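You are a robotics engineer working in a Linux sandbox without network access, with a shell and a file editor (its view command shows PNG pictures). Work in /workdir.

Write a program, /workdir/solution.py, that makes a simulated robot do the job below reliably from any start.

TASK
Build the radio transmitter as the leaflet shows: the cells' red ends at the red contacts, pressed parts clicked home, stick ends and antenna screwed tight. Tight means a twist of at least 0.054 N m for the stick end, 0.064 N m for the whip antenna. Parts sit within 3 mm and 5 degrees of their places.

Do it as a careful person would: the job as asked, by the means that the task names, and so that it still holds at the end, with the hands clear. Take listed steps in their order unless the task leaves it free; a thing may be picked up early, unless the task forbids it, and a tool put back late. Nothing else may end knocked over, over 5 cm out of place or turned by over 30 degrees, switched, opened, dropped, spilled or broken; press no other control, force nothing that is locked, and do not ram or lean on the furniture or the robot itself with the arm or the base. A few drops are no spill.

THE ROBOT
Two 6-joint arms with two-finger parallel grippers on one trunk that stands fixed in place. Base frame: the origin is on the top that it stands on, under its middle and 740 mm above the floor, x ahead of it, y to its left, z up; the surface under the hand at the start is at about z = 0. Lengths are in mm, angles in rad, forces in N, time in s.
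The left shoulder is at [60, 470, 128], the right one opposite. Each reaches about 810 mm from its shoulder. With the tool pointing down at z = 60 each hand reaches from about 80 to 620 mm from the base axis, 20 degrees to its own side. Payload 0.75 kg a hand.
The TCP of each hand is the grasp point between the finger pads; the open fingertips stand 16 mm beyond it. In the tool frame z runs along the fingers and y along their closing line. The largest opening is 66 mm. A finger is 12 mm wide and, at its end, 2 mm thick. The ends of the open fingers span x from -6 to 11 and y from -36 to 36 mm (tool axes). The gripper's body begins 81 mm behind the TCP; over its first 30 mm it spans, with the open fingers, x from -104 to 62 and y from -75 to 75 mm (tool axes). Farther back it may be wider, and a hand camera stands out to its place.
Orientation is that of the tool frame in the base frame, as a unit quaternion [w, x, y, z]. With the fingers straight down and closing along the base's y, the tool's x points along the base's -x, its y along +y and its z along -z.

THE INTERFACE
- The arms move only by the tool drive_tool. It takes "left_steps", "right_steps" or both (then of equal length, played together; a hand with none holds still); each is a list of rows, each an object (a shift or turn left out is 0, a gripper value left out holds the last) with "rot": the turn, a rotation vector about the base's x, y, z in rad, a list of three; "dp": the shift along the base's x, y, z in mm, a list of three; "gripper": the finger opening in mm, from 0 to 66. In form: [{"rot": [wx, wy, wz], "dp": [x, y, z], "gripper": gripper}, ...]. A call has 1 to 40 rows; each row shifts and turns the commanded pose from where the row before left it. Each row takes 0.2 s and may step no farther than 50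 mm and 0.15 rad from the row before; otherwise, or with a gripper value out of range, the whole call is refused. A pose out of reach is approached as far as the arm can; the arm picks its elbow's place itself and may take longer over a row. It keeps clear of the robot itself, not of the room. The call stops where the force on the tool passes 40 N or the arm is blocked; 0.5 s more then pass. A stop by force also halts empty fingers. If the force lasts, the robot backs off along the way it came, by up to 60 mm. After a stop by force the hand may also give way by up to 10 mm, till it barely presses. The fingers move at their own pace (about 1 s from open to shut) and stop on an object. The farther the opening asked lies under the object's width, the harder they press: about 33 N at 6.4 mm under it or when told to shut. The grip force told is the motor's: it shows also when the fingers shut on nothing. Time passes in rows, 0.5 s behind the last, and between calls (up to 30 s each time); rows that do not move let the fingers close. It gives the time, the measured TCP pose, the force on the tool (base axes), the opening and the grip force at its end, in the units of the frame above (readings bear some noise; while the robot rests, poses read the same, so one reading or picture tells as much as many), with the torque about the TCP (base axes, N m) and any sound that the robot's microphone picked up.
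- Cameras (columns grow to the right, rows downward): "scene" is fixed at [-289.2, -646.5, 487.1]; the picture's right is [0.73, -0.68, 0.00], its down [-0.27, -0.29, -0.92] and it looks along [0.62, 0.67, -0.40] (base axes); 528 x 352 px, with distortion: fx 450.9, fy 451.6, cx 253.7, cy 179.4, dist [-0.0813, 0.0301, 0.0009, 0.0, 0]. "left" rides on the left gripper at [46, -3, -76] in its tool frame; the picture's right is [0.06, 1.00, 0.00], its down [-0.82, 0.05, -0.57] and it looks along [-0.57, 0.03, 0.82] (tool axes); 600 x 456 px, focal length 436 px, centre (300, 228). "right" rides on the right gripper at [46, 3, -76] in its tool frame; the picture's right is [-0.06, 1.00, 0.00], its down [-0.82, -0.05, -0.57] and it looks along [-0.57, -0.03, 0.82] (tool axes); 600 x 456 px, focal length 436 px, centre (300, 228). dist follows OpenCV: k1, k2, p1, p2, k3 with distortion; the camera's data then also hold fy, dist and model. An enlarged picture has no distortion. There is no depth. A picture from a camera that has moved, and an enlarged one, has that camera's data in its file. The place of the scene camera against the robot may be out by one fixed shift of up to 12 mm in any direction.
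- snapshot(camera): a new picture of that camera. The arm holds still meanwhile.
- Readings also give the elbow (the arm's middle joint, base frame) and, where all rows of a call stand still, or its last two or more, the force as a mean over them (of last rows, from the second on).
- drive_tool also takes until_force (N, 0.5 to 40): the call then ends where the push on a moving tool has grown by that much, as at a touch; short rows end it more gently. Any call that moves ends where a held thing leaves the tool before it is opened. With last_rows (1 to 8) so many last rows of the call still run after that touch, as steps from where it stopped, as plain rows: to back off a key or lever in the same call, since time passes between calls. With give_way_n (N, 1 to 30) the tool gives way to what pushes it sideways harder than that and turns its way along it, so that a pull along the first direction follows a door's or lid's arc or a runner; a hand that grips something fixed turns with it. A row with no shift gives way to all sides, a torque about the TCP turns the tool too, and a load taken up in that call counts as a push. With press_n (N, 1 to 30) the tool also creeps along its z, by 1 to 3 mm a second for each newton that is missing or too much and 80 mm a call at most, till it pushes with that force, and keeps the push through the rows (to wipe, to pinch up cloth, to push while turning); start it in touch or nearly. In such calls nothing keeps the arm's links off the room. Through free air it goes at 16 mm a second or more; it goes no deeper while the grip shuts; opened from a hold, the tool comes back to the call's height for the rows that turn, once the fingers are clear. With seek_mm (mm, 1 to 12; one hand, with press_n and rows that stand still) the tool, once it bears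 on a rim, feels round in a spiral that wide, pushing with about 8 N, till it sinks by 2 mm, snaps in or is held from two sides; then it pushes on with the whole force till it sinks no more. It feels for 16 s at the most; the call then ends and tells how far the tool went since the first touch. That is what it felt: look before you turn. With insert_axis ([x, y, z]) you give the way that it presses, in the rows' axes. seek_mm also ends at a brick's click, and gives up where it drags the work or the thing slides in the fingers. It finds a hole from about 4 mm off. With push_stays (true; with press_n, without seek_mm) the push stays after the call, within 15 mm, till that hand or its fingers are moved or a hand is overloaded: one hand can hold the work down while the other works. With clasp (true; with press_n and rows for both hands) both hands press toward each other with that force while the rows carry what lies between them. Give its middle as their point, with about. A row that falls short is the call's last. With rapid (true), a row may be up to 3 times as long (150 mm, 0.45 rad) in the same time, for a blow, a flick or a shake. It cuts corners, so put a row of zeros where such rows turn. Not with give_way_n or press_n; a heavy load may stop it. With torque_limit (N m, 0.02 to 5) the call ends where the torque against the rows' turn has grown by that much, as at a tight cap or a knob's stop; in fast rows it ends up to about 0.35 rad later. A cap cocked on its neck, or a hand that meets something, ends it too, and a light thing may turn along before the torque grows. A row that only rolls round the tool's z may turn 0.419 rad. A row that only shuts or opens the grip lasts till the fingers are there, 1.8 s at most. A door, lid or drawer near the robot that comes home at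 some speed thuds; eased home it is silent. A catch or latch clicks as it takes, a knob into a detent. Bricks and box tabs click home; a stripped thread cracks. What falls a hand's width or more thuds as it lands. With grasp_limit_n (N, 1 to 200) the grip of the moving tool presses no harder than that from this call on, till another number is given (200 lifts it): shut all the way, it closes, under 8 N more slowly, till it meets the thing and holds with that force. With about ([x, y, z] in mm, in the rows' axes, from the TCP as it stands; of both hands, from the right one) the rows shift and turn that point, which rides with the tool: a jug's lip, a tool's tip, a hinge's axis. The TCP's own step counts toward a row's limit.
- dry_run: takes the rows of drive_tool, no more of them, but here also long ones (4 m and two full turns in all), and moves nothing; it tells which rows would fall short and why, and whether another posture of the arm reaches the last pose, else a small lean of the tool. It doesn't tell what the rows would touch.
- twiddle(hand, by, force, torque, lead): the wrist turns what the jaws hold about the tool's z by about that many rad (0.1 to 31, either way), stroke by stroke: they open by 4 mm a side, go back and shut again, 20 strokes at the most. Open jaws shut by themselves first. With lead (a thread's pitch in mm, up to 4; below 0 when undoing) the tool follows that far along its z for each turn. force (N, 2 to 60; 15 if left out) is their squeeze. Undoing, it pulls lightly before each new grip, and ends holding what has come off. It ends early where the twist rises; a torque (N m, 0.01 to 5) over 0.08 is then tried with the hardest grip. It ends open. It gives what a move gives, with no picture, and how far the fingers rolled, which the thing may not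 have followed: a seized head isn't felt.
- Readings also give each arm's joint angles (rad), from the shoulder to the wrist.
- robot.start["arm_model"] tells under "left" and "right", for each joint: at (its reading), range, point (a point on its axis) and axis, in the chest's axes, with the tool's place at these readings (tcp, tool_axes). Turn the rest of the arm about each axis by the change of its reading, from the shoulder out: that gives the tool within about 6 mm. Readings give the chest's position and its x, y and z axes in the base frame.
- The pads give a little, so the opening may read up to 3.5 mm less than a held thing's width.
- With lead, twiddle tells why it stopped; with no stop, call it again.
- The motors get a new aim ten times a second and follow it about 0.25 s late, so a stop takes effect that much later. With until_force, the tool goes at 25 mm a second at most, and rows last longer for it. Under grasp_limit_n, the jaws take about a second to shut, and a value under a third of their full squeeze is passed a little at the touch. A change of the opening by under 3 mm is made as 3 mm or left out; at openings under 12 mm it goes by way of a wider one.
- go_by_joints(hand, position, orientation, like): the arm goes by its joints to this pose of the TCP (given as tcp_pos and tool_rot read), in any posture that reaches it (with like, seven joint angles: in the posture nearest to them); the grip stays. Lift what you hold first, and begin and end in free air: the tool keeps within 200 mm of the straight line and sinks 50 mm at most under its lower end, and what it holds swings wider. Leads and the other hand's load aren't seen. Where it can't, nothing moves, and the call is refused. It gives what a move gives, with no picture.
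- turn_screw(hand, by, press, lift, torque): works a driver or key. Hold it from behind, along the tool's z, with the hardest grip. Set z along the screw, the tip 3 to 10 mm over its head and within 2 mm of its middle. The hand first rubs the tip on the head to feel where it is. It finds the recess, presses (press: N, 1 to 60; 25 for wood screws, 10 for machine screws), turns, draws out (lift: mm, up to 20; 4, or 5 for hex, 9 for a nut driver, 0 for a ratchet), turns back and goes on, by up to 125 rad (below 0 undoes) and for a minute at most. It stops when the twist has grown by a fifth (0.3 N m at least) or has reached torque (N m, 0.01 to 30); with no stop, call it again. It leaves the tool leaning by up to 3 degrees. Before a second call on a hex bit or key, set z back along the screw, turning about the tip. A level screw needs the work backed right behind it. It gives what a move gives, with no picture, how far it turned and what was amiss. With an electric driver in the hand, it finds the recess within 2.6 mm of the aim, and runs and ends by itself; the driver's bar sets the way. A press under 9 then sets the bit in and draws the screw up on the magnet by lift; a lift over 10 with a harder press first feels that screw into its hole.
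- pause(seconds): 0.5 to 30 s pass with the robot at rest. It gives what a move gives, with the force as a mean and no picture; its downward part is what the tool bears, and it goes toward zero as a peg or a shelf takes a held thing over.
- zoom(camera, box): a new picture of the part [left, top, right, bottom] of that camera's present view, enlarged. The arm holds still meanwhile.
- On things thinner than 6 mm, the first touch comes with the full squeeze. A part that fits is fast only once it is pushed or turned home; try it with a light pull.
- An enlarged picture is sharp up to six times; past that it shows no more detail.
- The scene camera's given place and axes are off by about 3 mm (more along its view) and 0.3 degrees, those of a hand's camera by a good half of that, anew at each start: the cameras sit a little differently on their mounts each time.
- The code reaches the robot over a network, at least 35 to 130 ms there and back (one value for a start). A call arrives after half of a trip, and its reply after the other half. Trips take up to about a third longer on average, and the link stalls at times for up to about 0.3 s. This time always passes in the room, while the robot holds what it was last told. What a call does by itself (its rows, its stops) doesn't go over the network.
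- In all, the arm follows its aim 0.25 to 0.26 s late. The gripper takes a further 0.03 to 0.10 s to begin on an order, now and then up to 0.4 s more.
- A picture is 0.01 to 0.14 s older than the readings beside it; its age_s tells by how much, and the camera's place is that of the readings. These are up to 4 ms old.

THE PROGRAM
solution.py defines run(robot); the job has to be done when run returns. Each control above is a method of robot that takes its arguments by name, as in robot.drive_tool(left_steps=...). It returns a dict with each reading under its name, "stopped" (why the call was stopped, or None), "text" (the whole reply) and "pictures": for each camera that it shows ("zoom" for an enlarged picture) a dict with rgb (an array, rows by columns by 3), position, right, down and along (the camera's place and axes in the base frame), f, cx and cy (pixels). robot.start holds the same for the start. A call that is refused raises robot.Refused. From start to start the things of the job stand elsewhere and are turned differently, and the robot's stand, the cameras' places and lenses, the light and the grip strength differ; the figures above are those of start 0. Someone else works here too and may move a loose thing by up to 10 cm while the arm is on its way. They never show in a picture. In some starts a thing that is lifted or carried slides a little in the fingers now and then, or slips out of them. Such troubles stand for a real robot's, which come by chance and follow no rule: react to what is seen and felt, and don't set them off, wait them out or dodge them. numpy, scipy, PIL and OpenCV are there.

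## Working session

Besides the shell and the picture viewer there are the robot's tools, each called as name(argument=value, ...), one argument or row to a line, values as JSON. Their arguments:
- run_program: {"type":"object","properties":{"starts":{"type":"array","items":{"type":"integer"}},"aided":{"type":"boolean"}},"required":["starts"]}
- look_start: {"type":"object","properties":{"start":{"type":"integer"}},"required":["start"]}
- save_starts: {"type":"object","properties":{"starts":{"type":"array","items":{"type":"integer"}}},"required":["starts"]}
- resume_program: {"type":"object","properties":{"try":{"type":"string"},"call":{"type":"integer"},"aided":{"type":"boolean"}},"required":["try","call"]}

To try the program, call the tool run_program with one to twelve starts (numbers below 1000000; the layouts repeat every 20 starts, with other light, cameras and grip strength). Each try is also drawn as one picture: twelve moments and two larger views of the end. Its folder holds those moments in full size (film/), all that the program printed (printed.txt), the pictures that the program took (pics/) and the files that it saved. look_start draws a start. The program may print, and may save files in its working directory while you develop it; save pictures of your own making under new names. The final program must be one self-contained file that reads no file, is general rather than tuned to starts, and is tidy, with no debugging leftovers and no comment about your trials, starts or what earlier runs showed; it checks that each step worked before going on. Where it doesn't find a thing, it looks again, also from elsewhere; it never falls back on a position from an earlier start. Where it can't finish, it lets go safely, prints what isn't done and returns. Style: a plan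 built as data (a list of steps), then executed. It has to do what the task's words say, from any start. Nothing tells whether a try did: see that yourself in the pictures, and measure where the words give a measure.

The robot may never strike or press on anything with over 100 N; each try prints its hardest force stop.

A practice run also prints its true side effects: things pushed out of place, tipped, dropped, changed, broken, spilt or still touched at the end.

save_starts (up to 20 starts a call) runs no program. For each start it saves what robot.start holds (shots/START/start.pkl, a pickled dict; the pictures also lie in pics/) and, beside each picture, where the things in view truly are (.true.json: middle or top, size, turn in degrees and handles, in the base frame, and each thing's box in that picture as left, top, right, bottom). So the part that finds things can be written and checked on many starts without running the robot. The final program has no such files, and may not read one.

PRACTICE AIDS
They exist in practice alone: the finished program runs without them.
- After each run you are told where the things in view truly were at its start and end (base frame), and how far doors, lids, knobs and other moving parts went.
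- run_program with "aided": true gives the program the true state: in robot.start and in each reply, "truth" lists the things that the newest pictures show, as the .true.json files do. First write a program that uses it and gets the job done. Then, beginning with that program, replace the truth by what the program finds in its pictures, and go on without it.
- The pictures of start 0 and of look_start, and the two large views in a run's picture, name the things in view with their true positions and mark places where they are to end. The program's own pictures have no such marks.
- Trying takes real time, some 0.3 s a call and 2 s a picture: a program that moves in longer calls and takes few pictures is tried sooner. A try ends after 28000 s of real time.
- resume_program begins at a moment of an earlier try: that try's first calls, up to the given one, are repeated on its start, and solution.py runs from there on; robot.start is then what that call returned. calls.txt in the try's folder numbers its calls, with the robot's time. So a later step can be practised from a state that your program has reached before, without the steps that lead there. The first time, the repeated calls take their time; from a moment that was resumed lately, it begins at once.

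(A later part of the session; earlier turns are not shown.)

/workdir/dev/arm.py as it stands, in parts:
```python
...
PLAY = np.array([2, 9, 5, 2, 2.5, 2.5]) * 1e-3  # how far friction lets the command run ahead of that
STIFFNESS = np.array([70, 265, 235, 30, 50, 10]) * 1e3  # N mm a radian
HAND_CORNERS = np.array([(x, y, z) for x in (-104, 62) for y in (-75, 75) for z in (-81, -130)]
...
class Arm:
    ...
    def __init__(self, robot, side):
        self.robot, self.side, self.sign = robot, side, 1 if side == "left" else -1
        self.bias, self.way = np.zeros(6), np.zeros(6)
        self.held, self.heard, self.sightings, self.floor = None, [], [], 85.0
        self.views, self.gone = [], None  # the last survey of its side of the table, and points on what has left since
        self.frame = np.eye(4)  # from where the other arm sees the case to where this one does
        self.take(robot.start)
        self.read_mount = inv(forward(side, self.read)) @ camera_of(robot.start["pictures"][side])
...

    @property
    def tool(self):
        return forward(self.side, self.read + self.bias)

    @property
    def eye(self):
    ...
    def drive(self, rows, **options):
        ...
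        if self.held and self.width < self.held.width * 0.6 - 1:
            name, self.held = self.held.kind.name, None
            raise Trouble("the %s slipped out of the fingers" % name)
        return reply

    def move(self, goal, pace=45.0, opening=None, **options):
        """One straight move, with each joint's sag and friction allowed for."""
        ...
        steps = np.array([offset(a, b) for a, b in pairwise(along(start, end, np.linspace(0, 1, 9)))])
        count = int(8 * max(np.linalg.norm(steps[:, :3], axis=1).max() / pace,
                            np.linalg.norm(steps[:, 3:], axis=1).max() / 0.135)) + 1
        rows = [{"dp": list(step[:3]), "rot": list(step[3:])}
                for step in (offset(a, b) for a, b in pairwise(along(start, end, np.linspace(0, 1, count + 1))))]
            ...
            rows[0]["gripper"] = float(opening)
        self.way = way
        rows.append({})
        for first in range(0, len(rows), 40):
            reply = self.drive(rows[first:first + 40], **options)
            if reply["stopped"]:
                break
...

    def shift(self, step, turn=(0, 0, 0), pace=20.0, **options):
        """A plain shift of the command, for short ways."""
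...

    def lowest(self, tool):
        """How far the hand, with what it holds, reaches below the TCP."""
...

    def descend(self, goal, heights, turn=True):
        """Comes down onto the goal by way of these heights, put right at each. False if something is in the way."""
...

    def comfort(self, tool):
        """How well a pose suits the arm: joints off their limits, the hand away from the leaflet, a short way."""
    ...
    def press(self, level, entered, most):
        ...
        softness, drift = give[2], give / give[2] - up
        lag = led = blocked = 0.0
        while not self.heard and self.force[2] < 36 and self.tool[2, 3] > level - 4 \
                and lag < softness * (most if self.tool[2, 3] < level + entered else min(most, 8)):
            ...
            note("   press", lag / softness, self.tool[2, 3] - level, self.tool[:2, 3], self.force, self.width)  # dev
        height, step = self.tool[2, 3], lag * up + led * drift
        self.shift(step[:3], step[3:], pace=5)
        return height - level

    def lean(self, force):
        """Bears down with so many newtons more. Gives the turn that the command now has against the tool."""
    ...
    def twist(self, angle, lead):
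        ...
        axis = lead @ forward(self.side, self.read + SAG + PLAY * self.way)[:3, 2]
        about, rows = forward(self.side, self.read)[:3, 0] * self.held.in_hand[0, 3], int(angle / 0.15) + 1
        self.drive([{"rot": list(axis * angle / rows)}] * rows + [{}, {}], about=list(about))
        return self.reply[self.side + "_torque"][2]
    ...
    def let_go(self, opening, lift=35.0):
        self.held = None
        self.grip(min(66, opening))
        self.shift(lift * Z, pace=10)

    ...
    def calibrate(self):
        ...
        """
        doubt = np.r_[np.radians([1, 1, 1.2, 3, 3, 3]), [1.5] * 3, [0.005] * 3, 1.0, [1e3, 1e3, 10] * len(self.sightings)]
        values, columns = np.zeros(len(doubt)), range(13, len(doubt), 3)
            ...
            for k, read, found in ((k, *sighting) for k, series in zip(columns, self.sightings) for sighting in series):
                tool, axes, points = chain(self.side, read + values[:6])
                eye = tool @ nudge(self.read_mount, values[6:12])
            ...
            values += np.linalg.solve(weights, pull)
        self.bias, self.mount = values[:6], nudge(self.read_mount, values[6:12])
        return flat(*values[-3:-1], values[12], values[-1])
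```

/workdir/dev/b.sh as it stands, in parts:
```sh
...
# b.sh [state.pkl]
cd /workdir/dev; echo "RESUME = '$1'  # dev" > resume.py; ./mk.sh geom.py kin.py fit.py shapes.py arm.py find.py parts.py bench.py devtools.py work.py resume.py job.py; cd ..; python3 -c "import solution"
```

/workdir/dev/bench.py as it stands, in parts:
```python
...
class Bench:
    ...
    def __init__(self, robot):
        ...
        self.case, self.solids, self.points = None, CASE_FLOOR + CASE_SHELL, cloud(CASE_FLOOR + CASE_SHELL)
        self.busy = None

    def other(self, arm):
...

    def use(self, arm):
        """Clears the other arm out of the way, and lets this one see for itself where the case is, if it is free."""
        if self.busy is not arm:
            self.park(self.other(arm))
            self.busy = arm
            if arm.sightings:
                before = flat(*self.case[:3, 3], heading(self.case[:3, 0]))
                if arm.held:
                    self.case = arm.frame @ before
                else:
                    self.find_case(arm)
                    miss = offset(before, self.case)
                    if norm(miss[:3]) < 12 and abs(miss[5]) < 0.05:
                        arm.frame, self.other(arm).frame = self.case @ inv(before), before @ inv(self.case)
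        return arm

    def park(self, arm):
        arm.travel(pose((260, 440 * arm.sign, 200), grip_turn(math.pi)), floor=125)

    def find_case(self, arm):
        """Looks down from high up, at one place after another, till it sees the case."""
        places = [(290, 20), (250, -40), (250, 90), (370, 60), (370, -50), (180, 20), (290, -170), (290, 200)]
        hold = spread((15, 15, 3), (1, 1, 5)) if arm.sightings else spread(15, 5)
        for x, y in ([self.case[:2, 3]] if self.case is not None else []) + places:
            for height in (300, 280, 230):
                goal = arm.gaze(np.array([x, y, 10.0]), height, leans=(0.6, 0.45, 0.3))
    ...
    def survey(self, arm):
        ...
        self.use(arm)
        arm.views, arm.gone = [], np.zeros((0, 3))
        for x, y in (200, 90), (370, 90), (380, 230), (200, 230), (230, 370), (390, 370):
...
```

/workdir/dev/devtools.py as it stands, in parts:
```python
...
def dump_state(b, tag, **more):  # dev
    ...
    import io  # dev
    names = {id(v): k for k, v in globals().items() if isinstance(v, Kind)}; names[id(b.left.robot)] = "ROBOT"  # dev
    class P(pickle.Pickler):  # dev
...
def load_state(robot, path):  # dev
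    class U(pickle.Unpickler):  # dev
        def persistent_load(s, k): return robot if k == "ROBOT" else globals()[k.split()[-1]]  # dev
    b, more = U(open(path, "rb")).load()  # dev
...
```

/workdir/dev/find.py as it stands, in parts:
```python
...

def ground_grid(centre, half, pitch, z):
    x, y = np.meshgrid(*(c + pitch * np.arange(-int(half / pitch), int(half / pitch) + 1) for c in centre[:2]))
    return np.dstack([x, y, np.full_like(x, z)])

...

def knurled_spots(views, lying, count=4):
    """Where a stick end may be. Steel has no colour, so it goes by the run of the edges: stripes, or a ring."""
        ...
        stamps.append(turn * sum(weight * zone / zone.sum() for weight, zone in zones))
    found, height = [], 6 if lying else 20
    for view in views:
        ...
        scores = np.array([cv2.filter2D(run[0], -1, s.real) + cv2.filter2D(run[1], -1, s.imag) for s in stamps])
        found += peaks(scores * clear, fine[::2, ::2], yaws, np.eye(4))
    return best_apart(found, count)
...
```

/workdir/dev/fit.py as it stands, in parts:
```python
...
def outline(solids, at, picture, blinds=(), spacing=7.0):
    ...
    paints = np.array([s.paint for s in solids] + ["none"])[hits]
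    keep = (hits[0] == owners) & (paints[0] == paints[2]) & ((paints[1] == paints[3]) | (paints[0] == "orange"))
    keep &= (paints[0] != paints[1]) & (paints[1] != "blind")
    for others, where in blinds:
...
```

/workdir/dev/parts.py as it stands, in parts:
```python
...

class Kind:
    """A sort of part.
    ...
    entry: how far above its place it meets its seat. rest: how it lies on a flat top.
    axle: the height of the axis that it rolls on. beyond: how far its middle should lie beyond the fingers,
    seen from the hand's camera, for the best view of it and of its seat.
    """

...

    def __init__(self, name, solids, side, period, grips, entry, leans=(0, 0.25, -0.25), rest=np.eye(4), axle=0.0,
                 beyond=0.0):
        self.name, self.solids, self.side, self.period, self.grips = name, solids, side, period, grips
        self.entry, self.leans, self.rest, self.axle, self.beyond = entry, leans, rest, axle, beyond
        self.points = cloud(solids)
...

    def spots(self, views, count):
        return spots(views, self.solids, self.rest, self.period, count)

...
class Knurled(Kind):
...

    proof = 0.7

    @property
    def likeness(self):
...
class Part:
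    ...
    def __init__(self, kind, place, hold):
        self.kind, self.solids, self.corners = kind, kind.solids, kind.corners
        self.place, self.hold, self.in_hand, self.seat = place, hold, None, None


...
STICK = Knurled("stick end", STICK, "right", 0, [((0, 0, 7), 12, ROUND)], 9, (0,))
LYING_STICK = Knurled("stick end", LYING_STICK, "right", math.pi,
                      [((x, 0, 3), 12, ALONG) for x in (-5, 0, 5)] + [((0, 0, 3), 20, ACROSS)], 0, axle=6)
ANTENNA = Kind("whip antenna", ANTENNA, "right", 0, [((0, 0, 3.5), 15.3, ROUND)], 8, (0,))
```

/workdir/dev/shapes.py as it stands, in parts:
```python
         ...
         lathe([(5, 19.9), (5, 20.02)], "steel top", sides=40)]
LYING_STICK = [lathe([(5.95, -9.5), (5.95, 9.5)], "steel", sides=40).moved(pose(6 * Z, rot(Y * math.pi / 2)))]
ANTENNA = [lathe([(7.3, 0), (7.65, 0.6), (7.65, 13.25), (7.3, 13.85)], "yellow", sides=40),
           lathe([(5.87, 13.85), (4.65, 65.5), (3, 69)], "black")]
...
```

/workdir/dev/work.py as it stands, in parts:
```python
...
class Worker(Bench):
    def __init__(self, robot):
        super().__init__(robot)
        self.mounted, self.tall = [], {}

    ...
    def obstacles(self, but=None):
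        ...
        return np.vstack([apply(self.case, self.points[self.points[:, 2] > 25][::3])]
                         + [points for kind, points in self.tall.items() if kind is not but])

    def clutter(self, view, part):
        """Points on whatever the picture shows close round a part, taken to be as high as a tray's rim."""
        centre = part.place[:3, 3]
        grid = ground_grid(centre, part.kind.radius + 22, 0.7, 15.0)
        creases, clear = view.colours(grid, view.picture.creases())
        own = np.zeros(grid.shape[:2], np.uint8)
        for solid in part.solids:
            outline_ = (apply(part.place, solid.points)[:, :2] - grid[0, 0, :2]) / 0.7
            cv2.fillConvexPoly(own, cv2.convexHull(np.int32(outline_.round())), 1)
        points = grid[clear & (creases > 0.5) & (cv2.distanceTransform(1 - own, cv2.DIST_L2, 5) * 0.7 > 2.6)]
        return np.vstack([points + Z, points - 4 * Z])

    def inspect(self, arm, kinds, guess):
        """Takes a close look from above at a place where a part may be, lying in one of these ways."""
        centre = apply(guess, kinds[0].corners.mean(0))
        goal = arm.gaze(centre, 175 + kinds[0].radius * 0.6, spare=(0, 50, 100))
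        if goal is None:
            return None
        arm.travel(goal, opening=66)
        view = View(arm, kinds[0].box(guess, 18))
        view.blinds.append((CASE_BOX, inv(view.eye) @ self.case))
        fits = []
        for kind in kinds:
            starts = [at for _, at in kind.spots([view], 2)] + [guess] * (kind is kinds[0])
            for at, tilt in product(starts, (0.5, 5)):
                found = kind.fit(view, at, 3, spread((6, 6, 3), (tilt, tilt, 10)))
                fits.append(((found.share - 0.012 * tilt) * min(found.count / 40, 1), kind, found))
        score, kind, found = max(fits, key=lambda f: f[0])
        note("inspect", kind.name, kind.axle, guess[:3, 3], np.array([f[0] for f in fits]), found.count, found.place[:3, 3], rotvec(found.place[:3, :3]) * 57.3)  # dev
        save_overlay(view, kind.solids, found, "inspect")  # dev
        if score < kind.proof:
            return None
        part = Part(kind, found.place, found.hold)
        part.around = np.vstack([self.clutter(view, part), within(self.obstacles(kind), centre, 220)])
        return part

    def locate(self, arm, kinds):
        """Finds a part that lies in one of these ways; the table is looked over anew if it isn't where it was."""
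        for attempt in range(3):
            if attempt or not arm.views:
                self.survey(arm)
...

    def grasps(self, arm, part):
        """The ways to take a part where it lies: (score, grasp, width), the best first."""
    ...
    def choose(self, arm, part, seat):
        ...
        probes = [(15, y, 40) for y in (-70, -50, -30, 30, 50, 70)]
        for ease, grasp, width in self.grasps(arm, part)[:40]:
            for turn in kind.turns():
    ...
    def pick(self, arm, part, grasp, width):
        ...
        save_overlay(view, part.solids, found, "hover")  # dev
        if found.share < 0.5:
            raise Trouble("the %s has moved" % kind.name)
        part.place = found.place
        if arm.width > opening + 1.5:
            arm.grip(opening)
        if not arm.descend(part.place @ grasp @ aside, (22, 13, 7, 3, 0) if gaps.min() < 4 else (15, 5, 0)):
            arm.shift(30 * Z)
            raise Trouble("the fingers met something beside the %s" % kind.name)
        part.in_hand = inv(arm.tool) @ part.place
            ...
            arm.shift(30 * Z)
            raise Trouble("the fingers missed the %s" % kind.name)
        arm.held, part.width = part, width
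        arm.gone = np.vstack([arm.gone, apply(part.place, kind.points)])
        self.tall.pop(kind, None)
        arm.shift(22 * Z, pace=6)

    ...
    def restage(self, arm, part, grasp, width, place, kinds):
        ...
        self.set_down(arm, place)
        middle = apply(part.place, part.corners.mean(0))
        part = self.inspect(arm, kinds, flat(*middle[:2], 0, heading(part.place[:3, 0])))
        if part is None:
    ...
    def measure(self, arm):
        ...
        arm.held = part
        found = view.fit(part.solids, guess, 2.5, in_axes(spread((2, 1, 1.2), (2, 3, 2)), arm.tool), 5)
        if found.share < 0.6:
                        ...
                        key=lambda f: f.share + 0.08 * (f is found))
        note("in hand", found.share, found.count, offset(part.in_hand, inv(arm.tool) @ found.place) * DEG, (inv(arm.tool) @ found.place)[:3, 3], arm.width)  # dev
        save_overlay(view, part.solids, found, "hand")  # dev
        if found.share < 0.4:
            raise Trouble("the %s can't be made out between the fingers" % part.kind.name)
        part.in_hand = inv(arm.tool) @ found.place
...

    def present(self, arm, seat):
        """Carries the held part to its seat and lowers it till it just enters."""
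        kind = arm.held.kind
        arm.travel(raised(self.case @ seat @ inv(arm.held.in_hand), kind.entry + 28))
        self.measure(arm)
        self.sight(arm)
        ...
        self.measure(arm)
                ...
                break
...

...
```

View /workdir/pics/a.png

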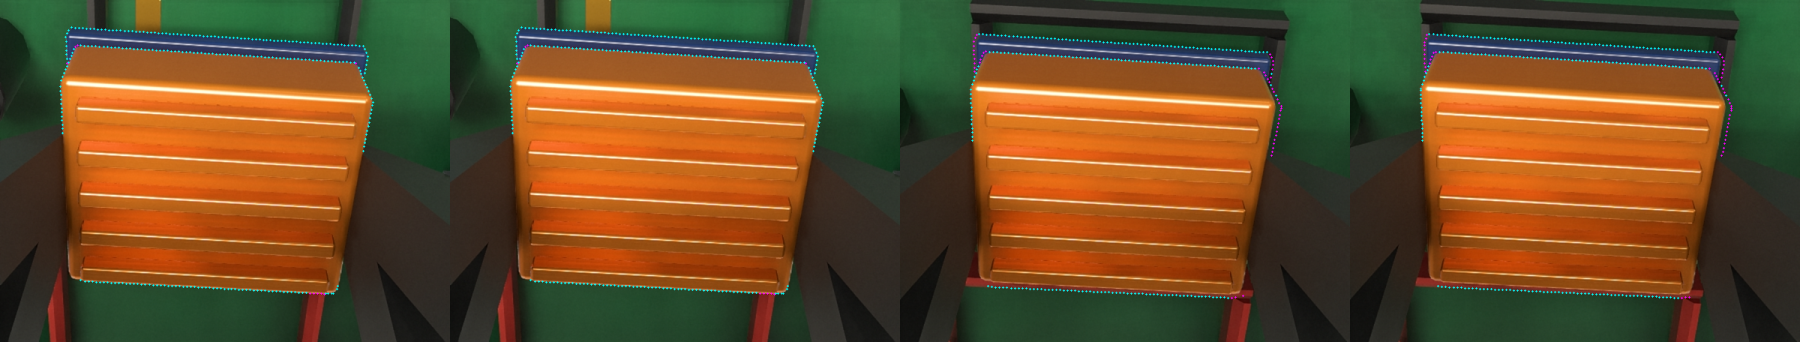

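```bash
cd /workdir/dev; mkdir -p old2; cp geom.py kin.py fit.py shapes.py arm.py find.py parts.py bench.py work.py job.py old2/; python3 - <<'E'
from ed import *
# ---- fit
sub('fit.py','''    keep = (hits[0] == owners) & (paints[0] == paints[2]) & ((paints[1] == paints[3]) | (paints[0] == "orange"))
''','''    sliver = (paints[1] != paints[3]) & (paints[0] != "orange")  # the module's edge stands out even beside a sliver
    keep = (hits[0] == owners) & (paints[0] == paints[2]) & ~sliver
''')
# ---- arm
f='arm.py'
sub(f,'''        self.bias, self.way = np.zeros(6), np.zeros(6)
        self.held, self.heard, self.sightings, self.floor = None, [], [], 85.0
        self.views, self.gone = [], None  # the last survey of its side of the table, and points on what has left since
        self.frame = np.eye(4)  # from where the other arm sees the case to where this one does
''','''        self.bias, self.way = np.zeros(6), np.zeros(6)  # what the joints' readings lack, and the way each last moved
        self.lag = SLACK  # how much lower the command lies than when the tool sinks freely
        self.held, self.lost, self.heard, self.sightings, self.floor = None, None, [], [], 85.0
        self.views, self.gone = [], None  # the last survey of its side of the table, and points on what has left since
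        self.stale = True
''')
sub(f,'STIFFNESS =','SLACK = -11.0  # the most that this play comes to at the tool, up and down\nSTIFFNESS =')
sub(f,'''            name, self.held = self.held.kind.name, None
''','''            name, self.held, self.lost = self.held.kind.name, None, self.tool[:3, 3]
''')
sub(f,'''        count = int(8 * max(np.linalg.norm(steps[:, :3], axis=1).max() / pace,
                            np.linalg.norm(steps[:, 3:], axis=1).max() / 0.135)) + 1
''','''        spin = 0.135 if self.held and self.held.kind.radius > 60 else 0.33
        count = int(max(8 * np.linalg.norm(steps[:, :3], axis=1).max() / pace, np.abs(end - start)[:5].max() / 0.17,
                        8 * np.linalg.norm(steps[:, 3:], axis=1).max() / spin)) + 1
''')
sub(f,'''        self.way = way
        rows.append({})
        for first in range(0, len(rows), 40):
            reply = self.drive(rows[first:first + 40], **options)
''','''        self.way, self.lag, rapid = way, SLACK, any(norm(row["rot"]) > 0.148 for row in rows)
        rows += [{}] * (1 + rapid)
        for first in range(0, len(rows), 40):
            reply = self.drive(rows[first:first + 40], rapid=rapid)
''')
sub(f,'def move(self, goal, pace=45.0, opening=None, **options):','def move(self, goal, pace=45.0, opening=None):')
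cut(f,'    def shift(self','    def lowest','''    def shift(self, step, turn=(0, 0, 0), pace=20.0, opening=None, **options):
        """A plain shift of the command, for short ways; the fingers first go to the opening, if one is given."""
        before, height, count = self.read, self.tool[2, 3], int(max(norm(step) / pace, norm(turn) / 0.1)) + 1
        rows = [{"dp": list(np.divide(step, count)), "rot": list(np.divide(turn, count))}] * count
        self.drive(([] if opening is None else [{"gripper": float(min(opening, 66))}]) + rows, **options)
        self.way = np.where(np.abs(self.read - before) > 2e-3, np.sign(self.read - before), self.way)
        sank = height - self.tool[2, 3]
        self.lag = 0.0 if sank > max(-0.8 * step[2], 2) else self.lag - step[2] - sank

''')
cut(f,'    def descend(self','    def comfort','''    def descend(self, goal, heights, opening=None):
        """Comes down onto the goal by way of these heights, put right at each. False if something is in the way."""
        rest = self.force
        for k, height in enumerate(heights):
            miss = offset(self.tool, raised(goal, height))
            miss[2] *= not 0 < miss[2] < 3
            turning = k == 0 and miss[2] < -5 and norm(miss[3:]) > 0.008
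            self.shift(miss[:3], miss[3:] * turning, opening=None if k else opening)
            note("   down", height, offset(pose(Z * height) @ goal, self.tool) * DEG, self.force, self.lag)  # dev
            short = self.tool[2, 3] - goal[2, 3] - height
            if self.reply["stopped"] or (short > 2 and (self.lag > 5 or self.force[2] - rest[2] > 9)):
                return False
        return True

''')
sub(f,'        lag = led = blocked = 0.0\n','        lag, led, blocked = max(self.lag, 0.0), 0.0, 0.0\n')
sub(f,'''        height, step = self.tool[2, 3], lag * up + led * drift
''','''        height, step, self.lag = self.tool[2, 3], lag * up + led * drift, lag
''')
sub(f,'''int(angle / 0.15) + 1
        self.drive([{"rot": list(axis * angle / rows)}] * rows + [{}, {}], about=list(about))''','''int(angle / 0.28) + 1
        self.drive([{"rot": list(axis * angle / rows)}] * rows + [{}] * 3, about=list(about), rapid=True)''')
sub(f,'''        self.grip(min(66, opening))
        self.shift(lift * Z, pace=10)''','''        self.shift(lift * Z, pace=10, opening=opening)''')
sub(f,'''        doubt = np.r_[np.radians([1, 1, 1.2, 3, 3, 3]),''','''        waist = np.eye(6)[0] * self.bias[0]  # one arm alone can't tell its waist's bias
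        doubt = np.r_[np.radians([1, 1, 1.2, 3, 3, 3]),''')
sub(f,'chain(self.side, read + values[:6])','chain(self.side, read + waist + values[:6])')
sub(f,'self.bias, self.mount = values[:6],','self.bias, self.mount = waist + values[:6],')
# ---- find
f='find.py'
sub(f,'''

def ground_grid(''','''
    def painted(self, solids, place):
        """Whether the picture has a shape's colours where the shape would be."""
        at = inv(self.eye) @ place
        corners = self.picture.project(apply(at, np.vstack([s.points for s in solids])))
        pixels = np.dstack(np.meshgrid(*np.linspace(corners.min(0), corners.max(0), 40).T)).reshape(-1, 2)
        hits = first_hits(solids, at, self.picture.rays(pixels))[0]
        paints = np.array([s.paint.split()[0] for s in solids])[hits[hits >= 0]]
        colours = self.picture.colours(pixels[None, hits >= 0])[0]
        hues = {hue: tone(hue, colours) for hue in HUES}
        shares = [np.mean(hues[paint][paints == paint] > 0.3) if paint in HUES
                  else np.mean(np.max(list(hues.values()), axis=0)[paints == paint] < 0.6)
                  for paint in set(paints) if np.mean(paints == paint) > 0.1]
        note("   painted", np.array(shares))  # dev
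        return min(shares) > 0.3


def ground_grid(''')
sub(f,'def knurled_spots(views, lying, count=4):','def knurled_spots(views, lying, level, count):')
sub(f,'found, height = [], 6 if lying else 20','found, height = [], level + (6 if lying else 20)')
sub(f,'found += peaks(scores * clear, fine[::2, ::2], yaws, np.eye(4))','found += peaks(scores * clear, fine[::2, ::2], yaws, pose(level * Z))')
# ---- parts
f='parts.py'
sub(f,'''    axle: the height of the axis that it rolls on. beyond: how far its middle should lie beyond the fingers,
    seen from the hand's camera, for the best view of it and of its seat.
''','''    axle: the height of the axis that it rolls on; foot: how far along that axis its open end is. beyond: how far
    its middle should lie beyond the fingers, seen from the hand's camera, for the best view of it and of its seat.
''')
sub(f,'''axle=0.0,
                 beyond=0.0):''','''axle=0.0,
                 foot=0.0, beyond=0.0):''')
sub(f,'self.axle, self.beyond = entry, leans, rest, axle, beyond','self.axle, self.foot, self.beyond = entry, leans, rest, axle, foot, beyond')
sub(f,'''    def spots(self, views, count):
        return spots(views, self.solids, self.rest, self.period, count)''','''    def spots(self, views, count, level=0.0):
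        return spots(views, self.solids, raised(self.rest, level), self.period, count)''')
sub(f,'''    proof = 0.7

    @property''','''    @property
    def proof(self):
        return 0.7 if self.axle else 0.55

    @property''')
sub(f,'''    def spots(self, views, count):
        return knurled_spots(views, bool(self.axle), count)''','''    def spots(self, views, count, level=0.0):
        return knurled_spots(views, bool(self.axle), level, count)''')
sub(f,'''        self.place, self.hold, self.in_hand, self.seat = place, hold, None, None
''','''        self.place, self.hold, self.around = place, hold, np.zeros((0, 3))
        self.in_hand = self.width = self.seat = None
        self.turned, self.idle, self.tight = 0.0, [], False  # how its screwing has gone
''')
cut(f,'LYING_STICK = Knurled',None,'''ANTENNA = Kind("whip antenna", ANTENNA, "right", 0, [((0, 0, 3.5), 15.3, ROUND)], 8, (0,))
LYING = {
    STICK: Knurled(STICK.name, laid([lathe([(5.95, 0.5), (5.95, 19.5)], "steel", sides=40)], 6, 10), "right", math.pi,
                   [((x, 0, 3), 12, ALONG) for x in (-5, 0, 5)] + [((0, 0, 3), 20, ACROSS)], 0, axle=6, foot=10),
    KNOB: Kind(KNOB.name, laid([lathe([(8.5, 0.3), (8.5, 14.7)], "yellow", sides=48)], 8.5, 7.5), "right", math.pi,
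               [((0, 0, 4), 17, ALONG), ((0, 0, 4), 15, ACROSS)], 0, axle=8.5, foot=7.5),
    ANTENNA: Kind(ANTENNA.name, laid(ANTENNA.solids, 7.65, 25), "right", 2 * math.pi,
                  [((x, 0, 3.5), 11, ALONG) for x in (0, -10, -20)], 0, axle=7.65, foot=25),
}
''')
sub(f,'''class Kind:''','''def laid(solids, axle, foot):
    """A round shape on its side, its open end toward x."""
    return [solid.moved(pose((foot, 0, axle), rot(-Y * math.pi / 2))) for solid in solids]


class Kind:''')
sub('shapes.py','''LYING_STICK = [lathe([(5.95, -9.5), (5.95, 9.5)], "steel", sides=40).moved(pose(6 * Z, rot(Y * math.pi / 2)))]
''','')
# ---- bench
f='bench.py'
cut(f,'    def use(self','    def park','''    def use(self, arm):
        """Clears the other arm out of the way, and lets this one see for itself where the case is, if it is free."""
        if self.busy is not arm:
            self.park(self.other(arm))
            self.busy = arm
            if arm.sightings and not arm.held:
                before = self.case
                self.find_case(arm)
                self.align(arm, before)
        return arm

    def align(self, arm, before):
        """Sets the waists' bias so that this arm sees the case where the other saw it, unless it has been moved."""
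        pair, weights = (self.other(arm), arm), np.array([0.5, 0.5, 150])
        slopes = np.array([[*np.cross(Z, self.case[:3, 3] - SHOULDER[a.side])[:2], 1] for a in pair]).T * (1, -1)
        miss = offset(before, self.case)[[0, 1, 5]]
        turns = np.linalg.lstsq(np.vstack([slopes * weights[:, None], 50 * np.eye(2)]), np.r_[miss * weights, 0, 0],
                                rcond=None)[0]
        note("align", arm.side, miss, turns * 57.3, norm((miss - slopes @ turns) * weights), arm.bias * 57.3)  # dev
        if norm((miss - slopes @ turns) * weights) < 4 and all(abs(a.bias[0] + t) < 0.045 for a, t in zip(pair, turns)):
            for each, turn in zip(pair, turns):
                each.bias[0] += turn
            self.case = pose(SHOULDER[arm.side], rot(Z * turns[1])) @ pose(-SHOULDER[arm.side]) @ self.case

''')
sub(f,'arm.views, arm.gone = [], np.zeros((0, 3))','arm.views, arm.gone, arm.stale = [], np.zeros((0, 3)), False')
sub(f,'''    def park(self''','''    def on_case(self, points, border=0.0):
        return (np.abs(apply(inv(self.case), points)[..., :2]) < (90 + border, 68 + border)).all(-1)

    def park(self''')
E
```

```text
(no output)
```

```bash
cd /workdir/dev; python3 - <<'E'
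from ed import *
f='bench.py'
sub(f,'        self.busy = None\n','        self.busy, self.aligned = None, False\n')
sub(f,'''        pair, weights = (self''','''        if self.aligned:
            return
        pair, weights = (self''')
sub(f,'''            for each, turn in zip(pair, turns):''','''            self.aligned = True
            for each, turn in zip(pair, turns):''')
f='work.py'
cut(f,'    def clutter(self','    def grasps(self','''    def clutter(self, view, part):
        """Points on whatever the picture shows close round a part, taken to be as high as a tray's rim.

        The part's own shadow is left out: it lies near it, and only gets lighter outward.
        """
        eye, grid = view.eye[:3, 3], ground_grid(part.place[:3, 3], part.kind.radius + 22, 0.7, 15.0)
        creases, clear = view.colours(grid, view.picture.creases())
        own = np.zeros(grid.shape[:2], np.uint8)
        for solid in part.solids:
            rays = apply(part.place, solid.points) - eye
            corners = (eye + rays * (15 - eye[2]) / rays[:, 2:] - grid[0, 0])[:, :2] / 0.7
            cv2.fillConvexPoly(own, cv2.convexHull(np.int32(corners.round())), 1)
        apart = 0.7 * cv2.distanceTransform(1 - own, cv2.DIST_L2, 5)
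        light = np.log(view.colours(grid)[0].mean(-1) + 12)
        darkens = sum(a * b for a, b in zip(np.gradient(light), np.gradient(apart))) < -0.02
        marked = clear & (creases > 0.5) & (apart > 2.2)
        sure = marked & (darkens | (apart > 8.5))
        points = grid[marked & (0.7 * cv2.distanceTransform(np.uint8(~sure), cv2.DIST_L2, 5) < 3)]
        if LOG: im = np.uint8(view.colours(grid)[0]); im[marked] //= 2; im[marked & (0.7 * cv2.distanceTransform(np.uint8(~sure), cv2.DIST_L2, 5) < 3)] = 255, 0, 255; cv2.imwrite("c%03d.png" % len(VIEWS), im[::-1, :, ::-1])  # dev
        return np.vstack([points + Z, points - 4 * Z])

    def inspect(self, arm, kinds, guess, level=0.0):
        """Takes a close look from above at a place where a part may be, lying in one of these ways."""
        centre = apply(guess, kinds[0].corners.mean(0))
        goal = arm.gaze(centre, 175 + kinds[0].radius * 0.6, spare=(0, 50, 100))
        if goal is None:
            return None
        arm.travel(goal, opening=66)
        view = View(arm, kinds[0].box(guess, 18 + 20 * (kinds[-1].radius > 2 * kinds[0].radius)))
        if not level:
            view.blinds.append((CASE_BOX, inv(view.eye) @ self.case))
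        starts = [(kind, at) for kind in kinds for _, at in kind.spots([view], 2, level)] + [(kinds[0], guess)]
        fits = []
        for handicap, tilt, heights in (0, 0.5, (0,)), (0.06, 5, (0,)), (0.12, 15, (0, 9, -9, 18)[:4 if level else 2]):
            if fits and tilt > 5 and max(f[0] for f in fits) > 0.7:
                break
            for (kind, at), height in product(starts, heights):
                found = kind.fit(view, raised(at, height), 3 + tilt / 5, spread((6, 6, 3 + tilt / 3), (tilt, tilt, 10)))
                if level or found.place[2, 3] > -6:
                    fits.append(((found.share - handicap) * min(found.count / 40, 1), kind, found))
        score, kind, found = max(fits, key=lambda f: f[0], default=(0, kinds[0], None))
        note("inspect", kind.name, kind.axle, guess[:3, 3], np.array([f[0] for f in fits])[:12], score, *([found.count, found.place[:3, 3], rotvec(found.place[:3, :3]) * 57.3] if found else []))  # dev
        found and save_overlay(view, kind.solids, found, "inspect")  # dev
        if score < kind.proof - 0.1 * bool(level) or not view.painted(kind.solids, found.place):
            return None
        part = Part(kind, found.place, found.hold)
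        beside = apply(self.case, self.points) if level else self.clutter(view, part)
        part.around = np.vstack([beside, within(self.obstacles(kind), centre, 220)])
        return part

    def candidates(self, views, kinds, level, taken, count):
        """Where the views show a part that lies in one of these ways: (its way, its place), the likeliest first."""
        found = []
        for kind in kinds:
            free = [(score, at) for score, at in kind.spots(views, 10, level) if not len(within(taken, at[:3, 3], 8))]
            found += [(score / kind.likeness, kind, at) for score, at in free[:count] if score > 0.7 * free[0][0]]
        note("candidates", level, [(round(s, 2), k.axle, at[:2, 3].round()) for s, k, at in found])  # dev
        return [(kind, at) for _, kind, at in sorted(found, key=lambda c: -c[0])]

    def places_to_look(self, arm, kinds):
        """Places where a part may be, each with the level that it would lie on. It looks about anew when they run out."""
        for attempt in range(3):
            if arm.lost is not None and self.on_case(arm.lost, 50 * (1 + 4 * attempt)):
                level, view = 33.0 if PLATE in self.mounted else 12.0, self.find_case(arm)[0]
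                taken = np.array([self.case[:3, 3] + 1e3] + [apply(self.case, seat[:3, 3]) for seat in self.mounted.get(kinds[0], [])])
                for kind, at in self.candidates([view], kinds, level, taken, 3):
                    if self.on_case(at[:3, 3], 25):
                        yield kind, at, level if self.on_case(at[:3, 3]) else 0.1
            if attempt or arm.stale:
                self.survey(arm)
            for kind, at in self.candidates(arm.views, kinds, 0.0, arm.gone, 2 + attempt):
                yield kind, at, 0.0

    def locate(self, arm, kinds):
        """Finds a part that lies in one of these ways."""
        for kind, at, level in self.places_to_look(arm, kinds):
            part = self.inspect(arm, [kind] + [other for other in kinds if other is not kind], at, level)
            if part and not any(norm((inv(self.case) @ part.place - seat)[:3, 3]) < 8 for seat in self.mounted.get(kind, [])):
                return part
        raise Trouble("the %s is not to be seen" % kinds[0].name)

''')
sub(f,'self.mounted, self.tall = [], {}','self.mounted, self.tall = {}, {}  # the seats that each kind has taken; points on the tall parts that wait')
sub(f,'in self.grasps(arm, part)[:40]:','in self.grasps(arm, part)[:120 // len(kind.turns()) + 30]:')
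sub(f,'if found.share < 0.5:\n            raise Trouble("the %s has moved"','if found.share < 0.4:\n            raise Trouble("the %s has moved"')
sub(f,'''        if arm.width > opening + 1.5:
            arm.grip(opening)
        if not arm.descend(part.place @ grasp @ aside, (22, 13, 7, 3, 0) if gaps.min() < 4 else (15, 5, 0)):
''','''        heights = (22, 13, 7, 3, 0) if gaps.min() < 4 else (15, 5, 0)
        if not arm.descend(part.place @ grasp @ aside, heights, opening if arm.width > opening + 1.5 else None):
''')
sub(f,'''            arm.grip(opening)
            arm.shift(30 * Z)
            raise Trouble("the fingers missed''','''            arm.let_go(opening, 30)
            raise Trouble("the fingers missed''')
cut(f,'        found = view.fit(part.solids, guess, 2.5, in_axes','        note("in hand"','''        found = None
        starts = [(0, 0, 1.0), (0, 0, 2.5)] + [(drop, turn, 4) for drop in (0, 4) for turn in (0, -0.15, 0.15, -0.35, 0.35)]
        for drop, turn, doubt in starts:
            if doubt > 3 and found.share > 0.62:
                break
            slid = arm.tool @ pose((3, 0, 14 + drop), rot(Y * turn)) @ pose((-3, 0, -14)) @ part.in_hand
            hold = spread((2, 1, 1.2), (2, 3, 2)) if doubt < 3 else spread((3, 1, 3), (2, 6, 2))
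            other = view.fit(part.solids, slid, doubt, in_axes(hold, arm.tool), 5)
            if found is None or other.share > found.share + (0.02 if doubt < 3 else 0.12):
                found = other
''')
cut(f,'    def present(self','    def hole_end','''    def present(self, arm, seat):
        """Carries the held part to its seat and lowers it till it just enters."""
        part, entry = arm.held, arm.held.kind.entry
        for attempt in range(3):
            arm.travel(raised(self.case @ seat @ inv(part.in_hand), entry + 28))
            self.measure(arm)
            self.sight(arm)
            goal = self.aim(arm, seat)
            if goal[2, 2] > -0.88 or room(inv(self.case) @ goal, part.width, within(self.points, seat[:3, 3], 130)).min() < -1:
                part.seat = None
                raise Trouble("the %s has slid too far in the fingers" % part.kind.name)
            if norm(offset(arm.tool, goal)[3:]) > 0.1:
                arm.move(raised(goal, entry + 28))
            arm.descend(goal, entry + np.array([20, 12, 6]))
            self.measure(arm)
            self.sight(arm)
            goal = self.aim(arm, seat)
            miss = offset(arm.tool, goal)
            note("   aim", miss * DEG)  # dev
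            if norm(miss[:2]) < 4 and norm(miss[3:]) < 0.045:
                break

        def heights():
            for height in 3.5, 2.6, 1.8, 1.2, 0.7:
                yield entry + height
                if height < 3 and norm(offset(arm.tool, goal)[:2]) < 0.5:
                    break
            yield from (entry - 0.5, entry - 2.5)

        arm.descend(goal, heights())
        return goal

''')
cut(f,'    def hole_end','    def ease','''    def hole_end(self, arm, part):
        """Looks at a lying round part from both ends, for its height and to turn its frame's x toward the hole."""
        kind, disc = part.kind, ground_grid((0, 0), 4.5, 0.25, 0.0)
        face = disc[np.linalg.norm(disc, axis=-1) < kind.axle * 0.58][None, :, ::-1] + (kind.foot, 0, kind.axle)
        rays, views = [(apply(part.place, kind.axle * Z), Z)], []
        for turn in kind.turns():
            place = part.place @ turn
            goal = arm.gaze(place[:3, 3], 225, heading(place[:3, 0]) + np.array([0, -0.3, 0.3]), (0, 0.1), (0, 40))
            if goal is not None:
                arm.travel(goal)
                view = View(arm, kind.box(place, 10))
                found = kind.fit(view, place, 2, part.hold)
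                save_overlay(view, part.solids, found, "end")  # dev
                if found.share > 0.4:
                    middle = apply(found.place, kind.axle * Z)
                    rays.append((middle, unit(view.eye[:3, 3] - middle)))
                    views.append((turn, view, middle))
        if not views:
            raise Trouble("the %s has moved" % kind.name)
        across = [np.eye(3) - np.outer(way, way) for _, way in rays]
        middle = np.linalg.solve(sum(across), sum(a @ point for a, (point, _) in zip(across, rays)))
        part.place[:3, 3] = *middle[:2], max(middle[2] - kind.axle, 0)
        marks = []
        for turn, view, seen in views:
            eye = view.eye[:3, 3]
            seen = eye + (seen - eye) * (eye[2] - middle[2]) / (eye[2] - seen[2])
            colours = view.colours(apply(pose(seen - kind.axle * Z, (part.place @ turn)[:3, :3]), face))[0]
            marks.append((float(np.log(colours.mean(-1) + 12).std()), turn))
        note("ends", [round(m[0], 3) for m in marks], part.place[:3, 3], heading(part.place[:3, 0]) * 57.3)  # dev
        marks.append((0.045 * (len(views) == 1), views[0][0] @ kind.turns()[1]))
        part.place = part.place @ max(marks, key=lambda m: m[0])[1]

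    def stand_up(self, arm, part, upright):
        """Sets a lying round part on its open end, or first where the hand has the room for that."""
        kind, width = part.kind, part.kind.grips[0][1]
        if len(kind.turns()) > 1:
            self.hole_end(arm, part)
        grasp, points = pinch((0, 0, kind.axle - 1.8 - 1.5 * (upright is ANTENNA)), grip_turn(0, 0.58)), self.obstacles(upright)
        gap = room(part.place @ grasp, width, part.around).min()
        ease = min(arm.comfort(raised(part.place @ grasp, height)) for height in (0, 35))
        note("lean grasp", gap, ease)  # dev
        if gap < 4 or ease < 0.03:
            _, plain, plain_width = self.grasps(arm, part)[0]
            place = self.bare_spot(arm, part, plain, plain_width, np.eye(4),
                                   lambda at: arm.comfort(at @ grasp) - (room(at @ grasp, width, points).min() < 8))
            return self.restage(arm, part, plain, plain_width, place, [kind, upright])
        tip = math.pi / 2 if upright is ANTENNA else 1.4
        rest = pose(Z * (kind.foot * math.sin(tip) + kind.axle * math.cos(tip)), rot(Y * tip)) @ pose(-kind.axle * Z)
        place = self.bare_spot(arm, part, grasp, width, rest, lambda at: arm.comfort(pose(at[:3, 3] + 30 * Z, grip_turn(math.pi))))
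        return self.restage(arm, part, grasp, width, place, [upright, kind])

''')
sub(f,'''        part.around = self.points[:0]
''','')
sub(f,'''        middle = apply(part.place, part.corners.mean(0))
        part = self.inspect''','''        middle = part.place[:3, 3] + part.place[:3, 2] * part.kind.axle
        part = self.inspect''')
sub(f,'''        self.tall.pop(kind, None)
''','''        self.tall = {other: points for other, points in self.tall.items() if other.name != kind.name}
''')
sub(f,'for kind, points in self.tall.items() if kind is not but])','for kind, points in self.tall.items() if not but or kind.name != but.name])')
E
cat > job.py <<'E'
from work import *

# ---------------------------------------------------------------- building

ROLL_RANGE = 2.7  # the wrist screws from minus this to plus this


class Builder(Worker):
    """The plan's actions. Each checks its work and raises Trouble if that is amiss."""

    def __init__(self, robot):
        super().__init__(robot)
        self.placed = None  # the part that is in its seat but not yet finished and checked

    def hand(self, side):
        return self.use(self.arms[side == "right"])

    def learn(self, side):
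        arm, before = self.hand(side), self.case
        self.study_case(arm, [(1.5, 0.5), (-1.5, 0.5), (0, 0.1), (2.4, 0.1), (-2.4, 0.1)])
        if self.other(arm).sightings:
            self.align(arm, before)
        self.survey(arm)

    def settle_case(self, margin):
        """Has the case where the arms reach all of its free seats with that margin."""
        seats = [(step.details["kind"].side, step.details["seat"]) for step in PLAN if "seat" in step.details]
        seats = seats[sum(map(len, self.mounted.values())):]
        for attempt in range(4):
            note("case ease", self.ease(np.array([[*self.case[:2, 3], heading(self.case[:3, 0])]]), seats)[0], self.case[:3, 3], heading(self.case[:3, 0]) * 57.3)  # dev
            if self.ease(np.array([[*self.case[:2, 3], heading(self.case[:3, 0])]]), seats)[0] > margin / (1 + attempt):
                return
            mover = self.move_case(seats)
            for arm in mover, self.other(mover):
                if not arm.held:
                    self.study_case(arm, [(1.1, 0.1), (-1.1, 0.1)])
        raise Trouble("the case can't be brought within reach")

    def fetch(self, kind, seat):
        """Gets a part into the hand so that it can go to its seat. Gives the arm."""
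        arm = self.hand(kind.side)
        if arm.held:
            return arm
        kinds = [kind] + [LYING[kind]] * (kind in LYING) if kind in LYING else [kind]
        part = self.locate(arm, kinds)
        for attempt in range(5):
            if part.kind is not kind:
                part = self.stand_up(arm, part, kind)
                continue
            score, grasp, width, turned_seat = self.choose(arm, part, seat)
            alone, easy, easy_width = self.grasps(arm, part)[0]
            if score > alone - 0.25 or attempt > 2:
                part.seat = turned_seat
                self.pick(arm, part, grasp, width)
                return arm
            part = self.restage(arm, part, easy, easy_width, self.bare_spot(arm, part, easy, easy_width, kind.rest), kinds)
        raise Trouble("the %s can't be taken the right way" % kind.name)

    def insert(self, arm, force):
        """Brings the held part to its seat and pushes it in."""
        part = arm.held
        entered = max(3.5, part.kind.entry * 0.55)
        for attempt in range(2):
            arm.heard = []
            height = arm.press(self.present(arm, part.seat)[2, 3], entered, force)
            note("pressed", height, arm.heard)  # dev
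            if height < entered or arm.clicked():
                return
            arm.shift((part.kind.entry + 20) * Z, pace=5)
        raise Trouble("the %s doesn't enter its seat" % part.kind.name)

    def click_in(self, kind, seat):
        if self.placed:
            return self.check(self.hand(kind.side), afresh=True)
        arm = self.fetch(kind, seat)
        self.insert(arm, 34)
        if not arm.clicked():
            arm.press(arm.tool[2, 3], 4, 40)
        self.placed = arm.held
        arm.let_go(self.placed.width + 6)
        if not arm.clicked():
            self.give_up_part(arm, "doesn't click home")
        self.check(arm)

    def lay_in(self, kind, seat):
        if self.placed:
            return self.check(self.hand(kind.side), afresh=True)
        arm = self.fetch(kind, seat)
        self.insert(arm, 12)
        self.placed = arm.held
        arm.let_go(self.placed.width + 6)
        self.check(arm)

    def screw_on(self, kind, seat, torque):
        resumed = bool(self.placed)
        arm = self.hand(kind.side) if resumed else self.fetch(kind, seat)
        if not resumed:
            self.insert(arm, 7)
            self.placed = arm.held
            arm.floor = max(arm.floor, seat[2, 3] + kind.corners[:, 2].max() + 18)
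            arm.let_go(self.placed.width + 9, 24)
        while not self.placed.tight:
            if self.placed.turned > 55:
                raise Trouble("the %s doesn't get tight" % kind.name)
            self.regrip(arm, self.placed)
            self.stroke(arm, self.placed, torque)
        self.check(arm, resumed)

    def regrip(self, arm, part):
        """Winds the wrist back, sees where the case has crept to, and grips the part on its thread.

        The squeeze is set so that the fingers slip well before the thread could strip.
        """

        def grasp():
            point, turn = apply(self.case @ part.seat, 5 * Z), grip_turn(0)
            roll = backward(arm.side, pinch(point, turn))[5] - arm.bias[5]
            return pinch(point, turn @ rot(Z * (-ROLL_RANGE - roll)))

        go = arm.move if norm(offset(arm.tool, grasp())[:2]) < 20 else arm.travel
        go(raised(grasp(), 24), opening=part.width + 24)
        self.sight(arm, [(part.solids, self.case @ part.seat)])
        if not arm.descend(grasp(), (14, 7, 3, 0), part.width + 10):
            raise Trouble("the fingers met something beside the %s" % part.kind.name)
        arm.grip(0, 25 if part.turned < 26 else 33)
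        note("regrip", arm.width, offset(grasp(), arm.tool) * DEG)  # dev
        if abs(arm.width - part.width) > 3:
            missing = arm.width < 6
            arm.let_go(part.width + 10)
            if missing:
                self.give_up_part(arm, "has left its thread")
            raise Trouble("the fingers missed the %s" % part.kind.name)
        part.in_hand, arm.held = inv(arm.tool) @ self.case @ part.seat, part

    def stroke(self, arm, part, torque):
        """Turns the gripped part through the wrist's range, or till it is tight, and lets go."""
        lead = arm.lean(4)
        while arm.read[5] < ROLL_RANGE - 0.3 and not part.tight:
            angle = min(1.35 if part.turned > 12 else 1.8, ROLL_RANGE - arm.read[5])
            met = arm.twist(angle, lead)
            part.turned += angle
            note("   twist", part.turned, met, arm.tool[:3, 3], arm.force, arm.width)  # dev
            if part.turned < 11:
                part.idle.append(met)
            elif met - np.median(part.idle) > torque:
                held = arm.torque() - np.median(part.idle)
                note("tight?", part.turned, np.median(part.idle), held)  # dev
                part.tight = held > 1.4 * torque
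        if not part.tight:
            arm.lean(-4)
        arm.let_go(part.width + 9, 35 if part.tight else 24)

    def give_up_part(self, arm, why):
        """Takes the placed part to be loose again, so that it is looked for on the case."""
        part, self.placed, arm.lost = self.placed, None, self.case[:3, 3]
        raise Trouble("the %s %s" % (part.kind.name, why))

    def check(self, arm, afresh=False):
        """Sees that the placed part sits in its seat: from where the hand is, or afresh from straight above."""
        kind, seat = self.placed.kind, self.placed.seat
        goal = arm.gaze(apply(self.case @ seat, kind.corners.mean(0)), 200, leans=(0.45, 0.3, 0.6), spare=(0, 50))
        if afresh and goal is not None:
            arm.travel(goal, opening=66)
        self.sight(arm, [(kind.solids, self.case @ seat)])
        view = View(arm, kind.box(self.case @ seat, 10))
        found = view.fit(kind.solids, self.case @ seat, 2, spread((2, 2, 1), 2), 5, [(self.solids, self.case)])
        miss = offset(seat, inv(self.case) @ found.place)
        note("set", found.share, found.count, miss * DEG)  # dev
        save_overlay(view, kind.solids, found, "set")  # dev
        if found.share < (0.3 if afresh else 0.45) or norm(miss[:3]) > 3 or norm(miss[3:5]) > math.radians(5):
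            if afresh:
                self.give_up_part(arm, "doesn't sit right")
            raise Trouble("the %s may not sit right" % kind.name)
        self.mounted.setdefault(kind, []).append(seat)
        self.solids = self.solids[len(CASE_FLOOR) * (kind is PLATE):] + [solid.moved(seat) for solid in kind.solids]
        self.points = np.vstack([self.points, apply(seat, kind.points)])
        self.placed = None

    def rise(self, arm):
        """Gets the hand up out of the work; a part that is in its seat stays there."""
        if arm.held and arm.held is self.placed:
            arm.let_go(arm.held.width + 9)
        arm.move(raised(arm.tool, max(0.0, arm.floor + arm.lowest(arm.tool) - arm.tool[2, 3])), pace=15)

    def regroup(self, thorough):
        """After a trouble: gets the hand clear and takes stock. A held part is kept unless it is to be thorough."""
        arm = self.busy
        arm.stale = True
        self.rise(arm)
        if arm.held and arm.held.seat is None:
            self.put_aside(arm)
        if arm.held:
            self.use(self.other(arm))
        else:
            self.find_case(arm)
        for arm in self.arms:
            if arm.held and thorough:
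                self.put_aside(self.use(arm))
        if self.left.views and self.right.views:
            self.settle_case(0)

    def withdraw(self):
        self.rise(self.busy)
        for arm in sorted(self.arms, key=lambda a: a is not self.busy):
            if arm.held:
                self.put_aside(arm)
            self.park(arm)


# ---------------------------------------------------------------- the plan


class Step:
    def __init__(self, name, action, **details):
        self.name, self.action, self.details = name, action, details


PLAN = [
    Step("look round with the left hand", Builder.learn, side="left"),
    Step("look round with the right hand", Builder.learn, side="right"),
    Step("set the case within reach", Builder.settle_case, margin=10),
    Step("first cell", Builder.click_in, kind=CELL, seat=flat(-42, -38, 10.3)),
    Step("second cell", Builder.click_in, kind=CELL, seat=flat(42, -38, 10.3)),
    Step("radio module", Builder.click_in, kind=MODULE, seat=flat(0, 16, 6.5)),
    Step("red gimbal", Builder.lay_in, kind=RED, seat=flat(-50, 20, 6.5)),
    Step("blue gimbal", Builder.lay_in, kind=BLUE, seat=flat(50, 20, 6.5)),
    Step("face plate", Builder.click_in, kind=PLATE, seat=flat(0, 0, 30)),
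    Step("screen", Builder.click_in, kind=SCREEN, seat=flat(0, -36, 33.1)),
    Step("first trim knob", Builder.click_in, kind=KNOB, seat=flat(-74, 54, 35)),
    Step("second trim knob", Builder.click_in, kind=KNOB, seat=flat(74, 54, 35)),
    Step("first stick end", Builder.screw_on, kind=STICK, seat=flat(-50, 20, 42.1), torque=0.054),
    Step("second stick end", Builder.screw_on, kind=STICK, seat=flat(50, 20, 42.1), torque=0.054),
    Step("whip antenna", Builder.screw_on, kind=ANTENNA, seat=flat(0, 54, 35.1), torque=0.064),
]
TRIES = 6


def carry_out(builder, step):
    """Does one step of the plan, again after a trouble. False if it can't be done."""
    for attempt in range(TRIES):
        try:
            if attempt:
                builder.regroup(thorough=attempt > 1)
            step.action(builder, **step.details)
            return True
        except (Trouble, builder.left.robot.Refused) as trouble:
            print("%s: %s" % (step.name, trouble))
            note("TROUBLE", step.name, trouble)  # dev
    return False


def run(robot):
    robot = Counted(robot); LOG.append(open("log.txt", "w")); t0, c0 = time.time(), time.process_time()  # dev
    builder = Builder(robot)
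    todo = list(PLAN)
    if RESUME: builder, more = load_state(robot, RESUME); todo = PLAN[more["n"]:]  # dev
    while todo:
        note("=====", todo[0].name, "real", round(time.time() - t0), "cpu", round(time.process_time() - c0), "sim", robot.t); dump_state(builder, len(PLAN) - len(todo), n=len(PLAN) - len(todo))  # dev
        if not carry_out(builder, todo[0]):
            break
        todo.pop(0)
    try:
        builder.withdraw()
    except (Trouble, robot.Refused) as trouble:
        print("clearing the hands: %s" % trouble)
    print("not done: " + ", ".join(step.name for step in todo) if todo else "the transmitter is built")
    note("===== end real", round(time.time() - t0), "cpu", round(time.process_time() - c0), "sim", robot.t)  # dev
E
python3 - <<'E'
from ed import *
sub('job.py','kinds = [kind] + [LYING[kind]] * (kind in LYING) if kind in LYING else [kind]','kinds = [kind, LYING[kind]] if kind in LYING else [kind]')
sub('arm.py','    def lean(self','''    def clicked(self):
        return any("snap" in sound or "click" in sound for sound in self.heard)

    def lean(self''')
sub('arm.py','while not self.heard and','while not self.clicked() and')
sub('devtools.py','names[id(b.left.robot)] = "ROBOT"','names[id(b.left.robot)] = "ROBOT"; names.update({id(v): "LY " + names[id(k)] for k, v in LYING.items()})')
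sub('devtools.py','return robot if k == "ROBOT" else','return robot if k == "ROBOT" else LYING[globals()[k[3:]]] if k.startswith("LY ") else')
E
./b.sh; grep -n "LYING_STICK\|\.frame\|descend(" ../solution.py | cut -c1-170
```

```text
606:    def descend(self, goal, heights, opening=None):
1363:        if not arm.descend(part.place @ grasp @ aside, heights, opening if arm.width > opening + 1.5 else None):
1383:        arm.descend(goal, (14, 9))
1482:            arm.descend(goal, entry + np.array([20, 12, 6]))
1498:        arm.descend(goal, heights())
1705:        if not arm.descend(grasp(), (14, 7, 3, 0), part.width + 10):
```

```bash
cd /workdir/dev; python3 - <<'E'
from ed import *
f='work.py'
sub(f,'kinds[0].box(guess, 18 + 20 * (kinds[-1].radius > 2 * kinds[0].radius))','kinds[0].box(guess, 18)')
sub(f,'if arm.lost is not None and self.on_case(arm.lost, 50 * (1 + 4 * attempt)):','if kinds[0].name in arm.lost and (attempt or self.on_case(arm.lost[kinds[0].name], 50)):')
sub(f,'''self.mounted.get(kind, [])):
                return part''','''self.mounted.get(kind, [])):
                if level:
                    del arm.lost[kind.name]
                return part''')
sub(f,'room(inv(self.case) @ goal, part.width,','room(raised(inv(self.case) @ goal, 2.5), part.width,')
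sub('arm.py','self.held, self.lost, self.heard, self.sightings, self.floor = None, None, [], [], 85.0','self.held, self.heard, self.sightings, self.floor = None, [], [], 85.0\n        self.lost = {}  # where parts were last known to be before they got loose, by their names')
sub('arm.py','''            name, self.held, self.lost = self.held.kind.name, None, self.tool[:3, 3]
''','''            name, self.held = self.held.kind.name, None
            self.lost[name] = self.tool[:3, 3]
''')
sub('job.py','''        part, self.placed, arm.lost = self.placed, None, self.case[:3, 3]
        raise Trouble("the %s %s" % (part.kind.name, why))''','''        name, self.placed = self.placed.kind.name, None
        arm.lost[name] = self.case[:3, 3]
        raise Trouble("the %s %s" % (name, why))''')
E
./b.sh
```

```text
(no output)
```

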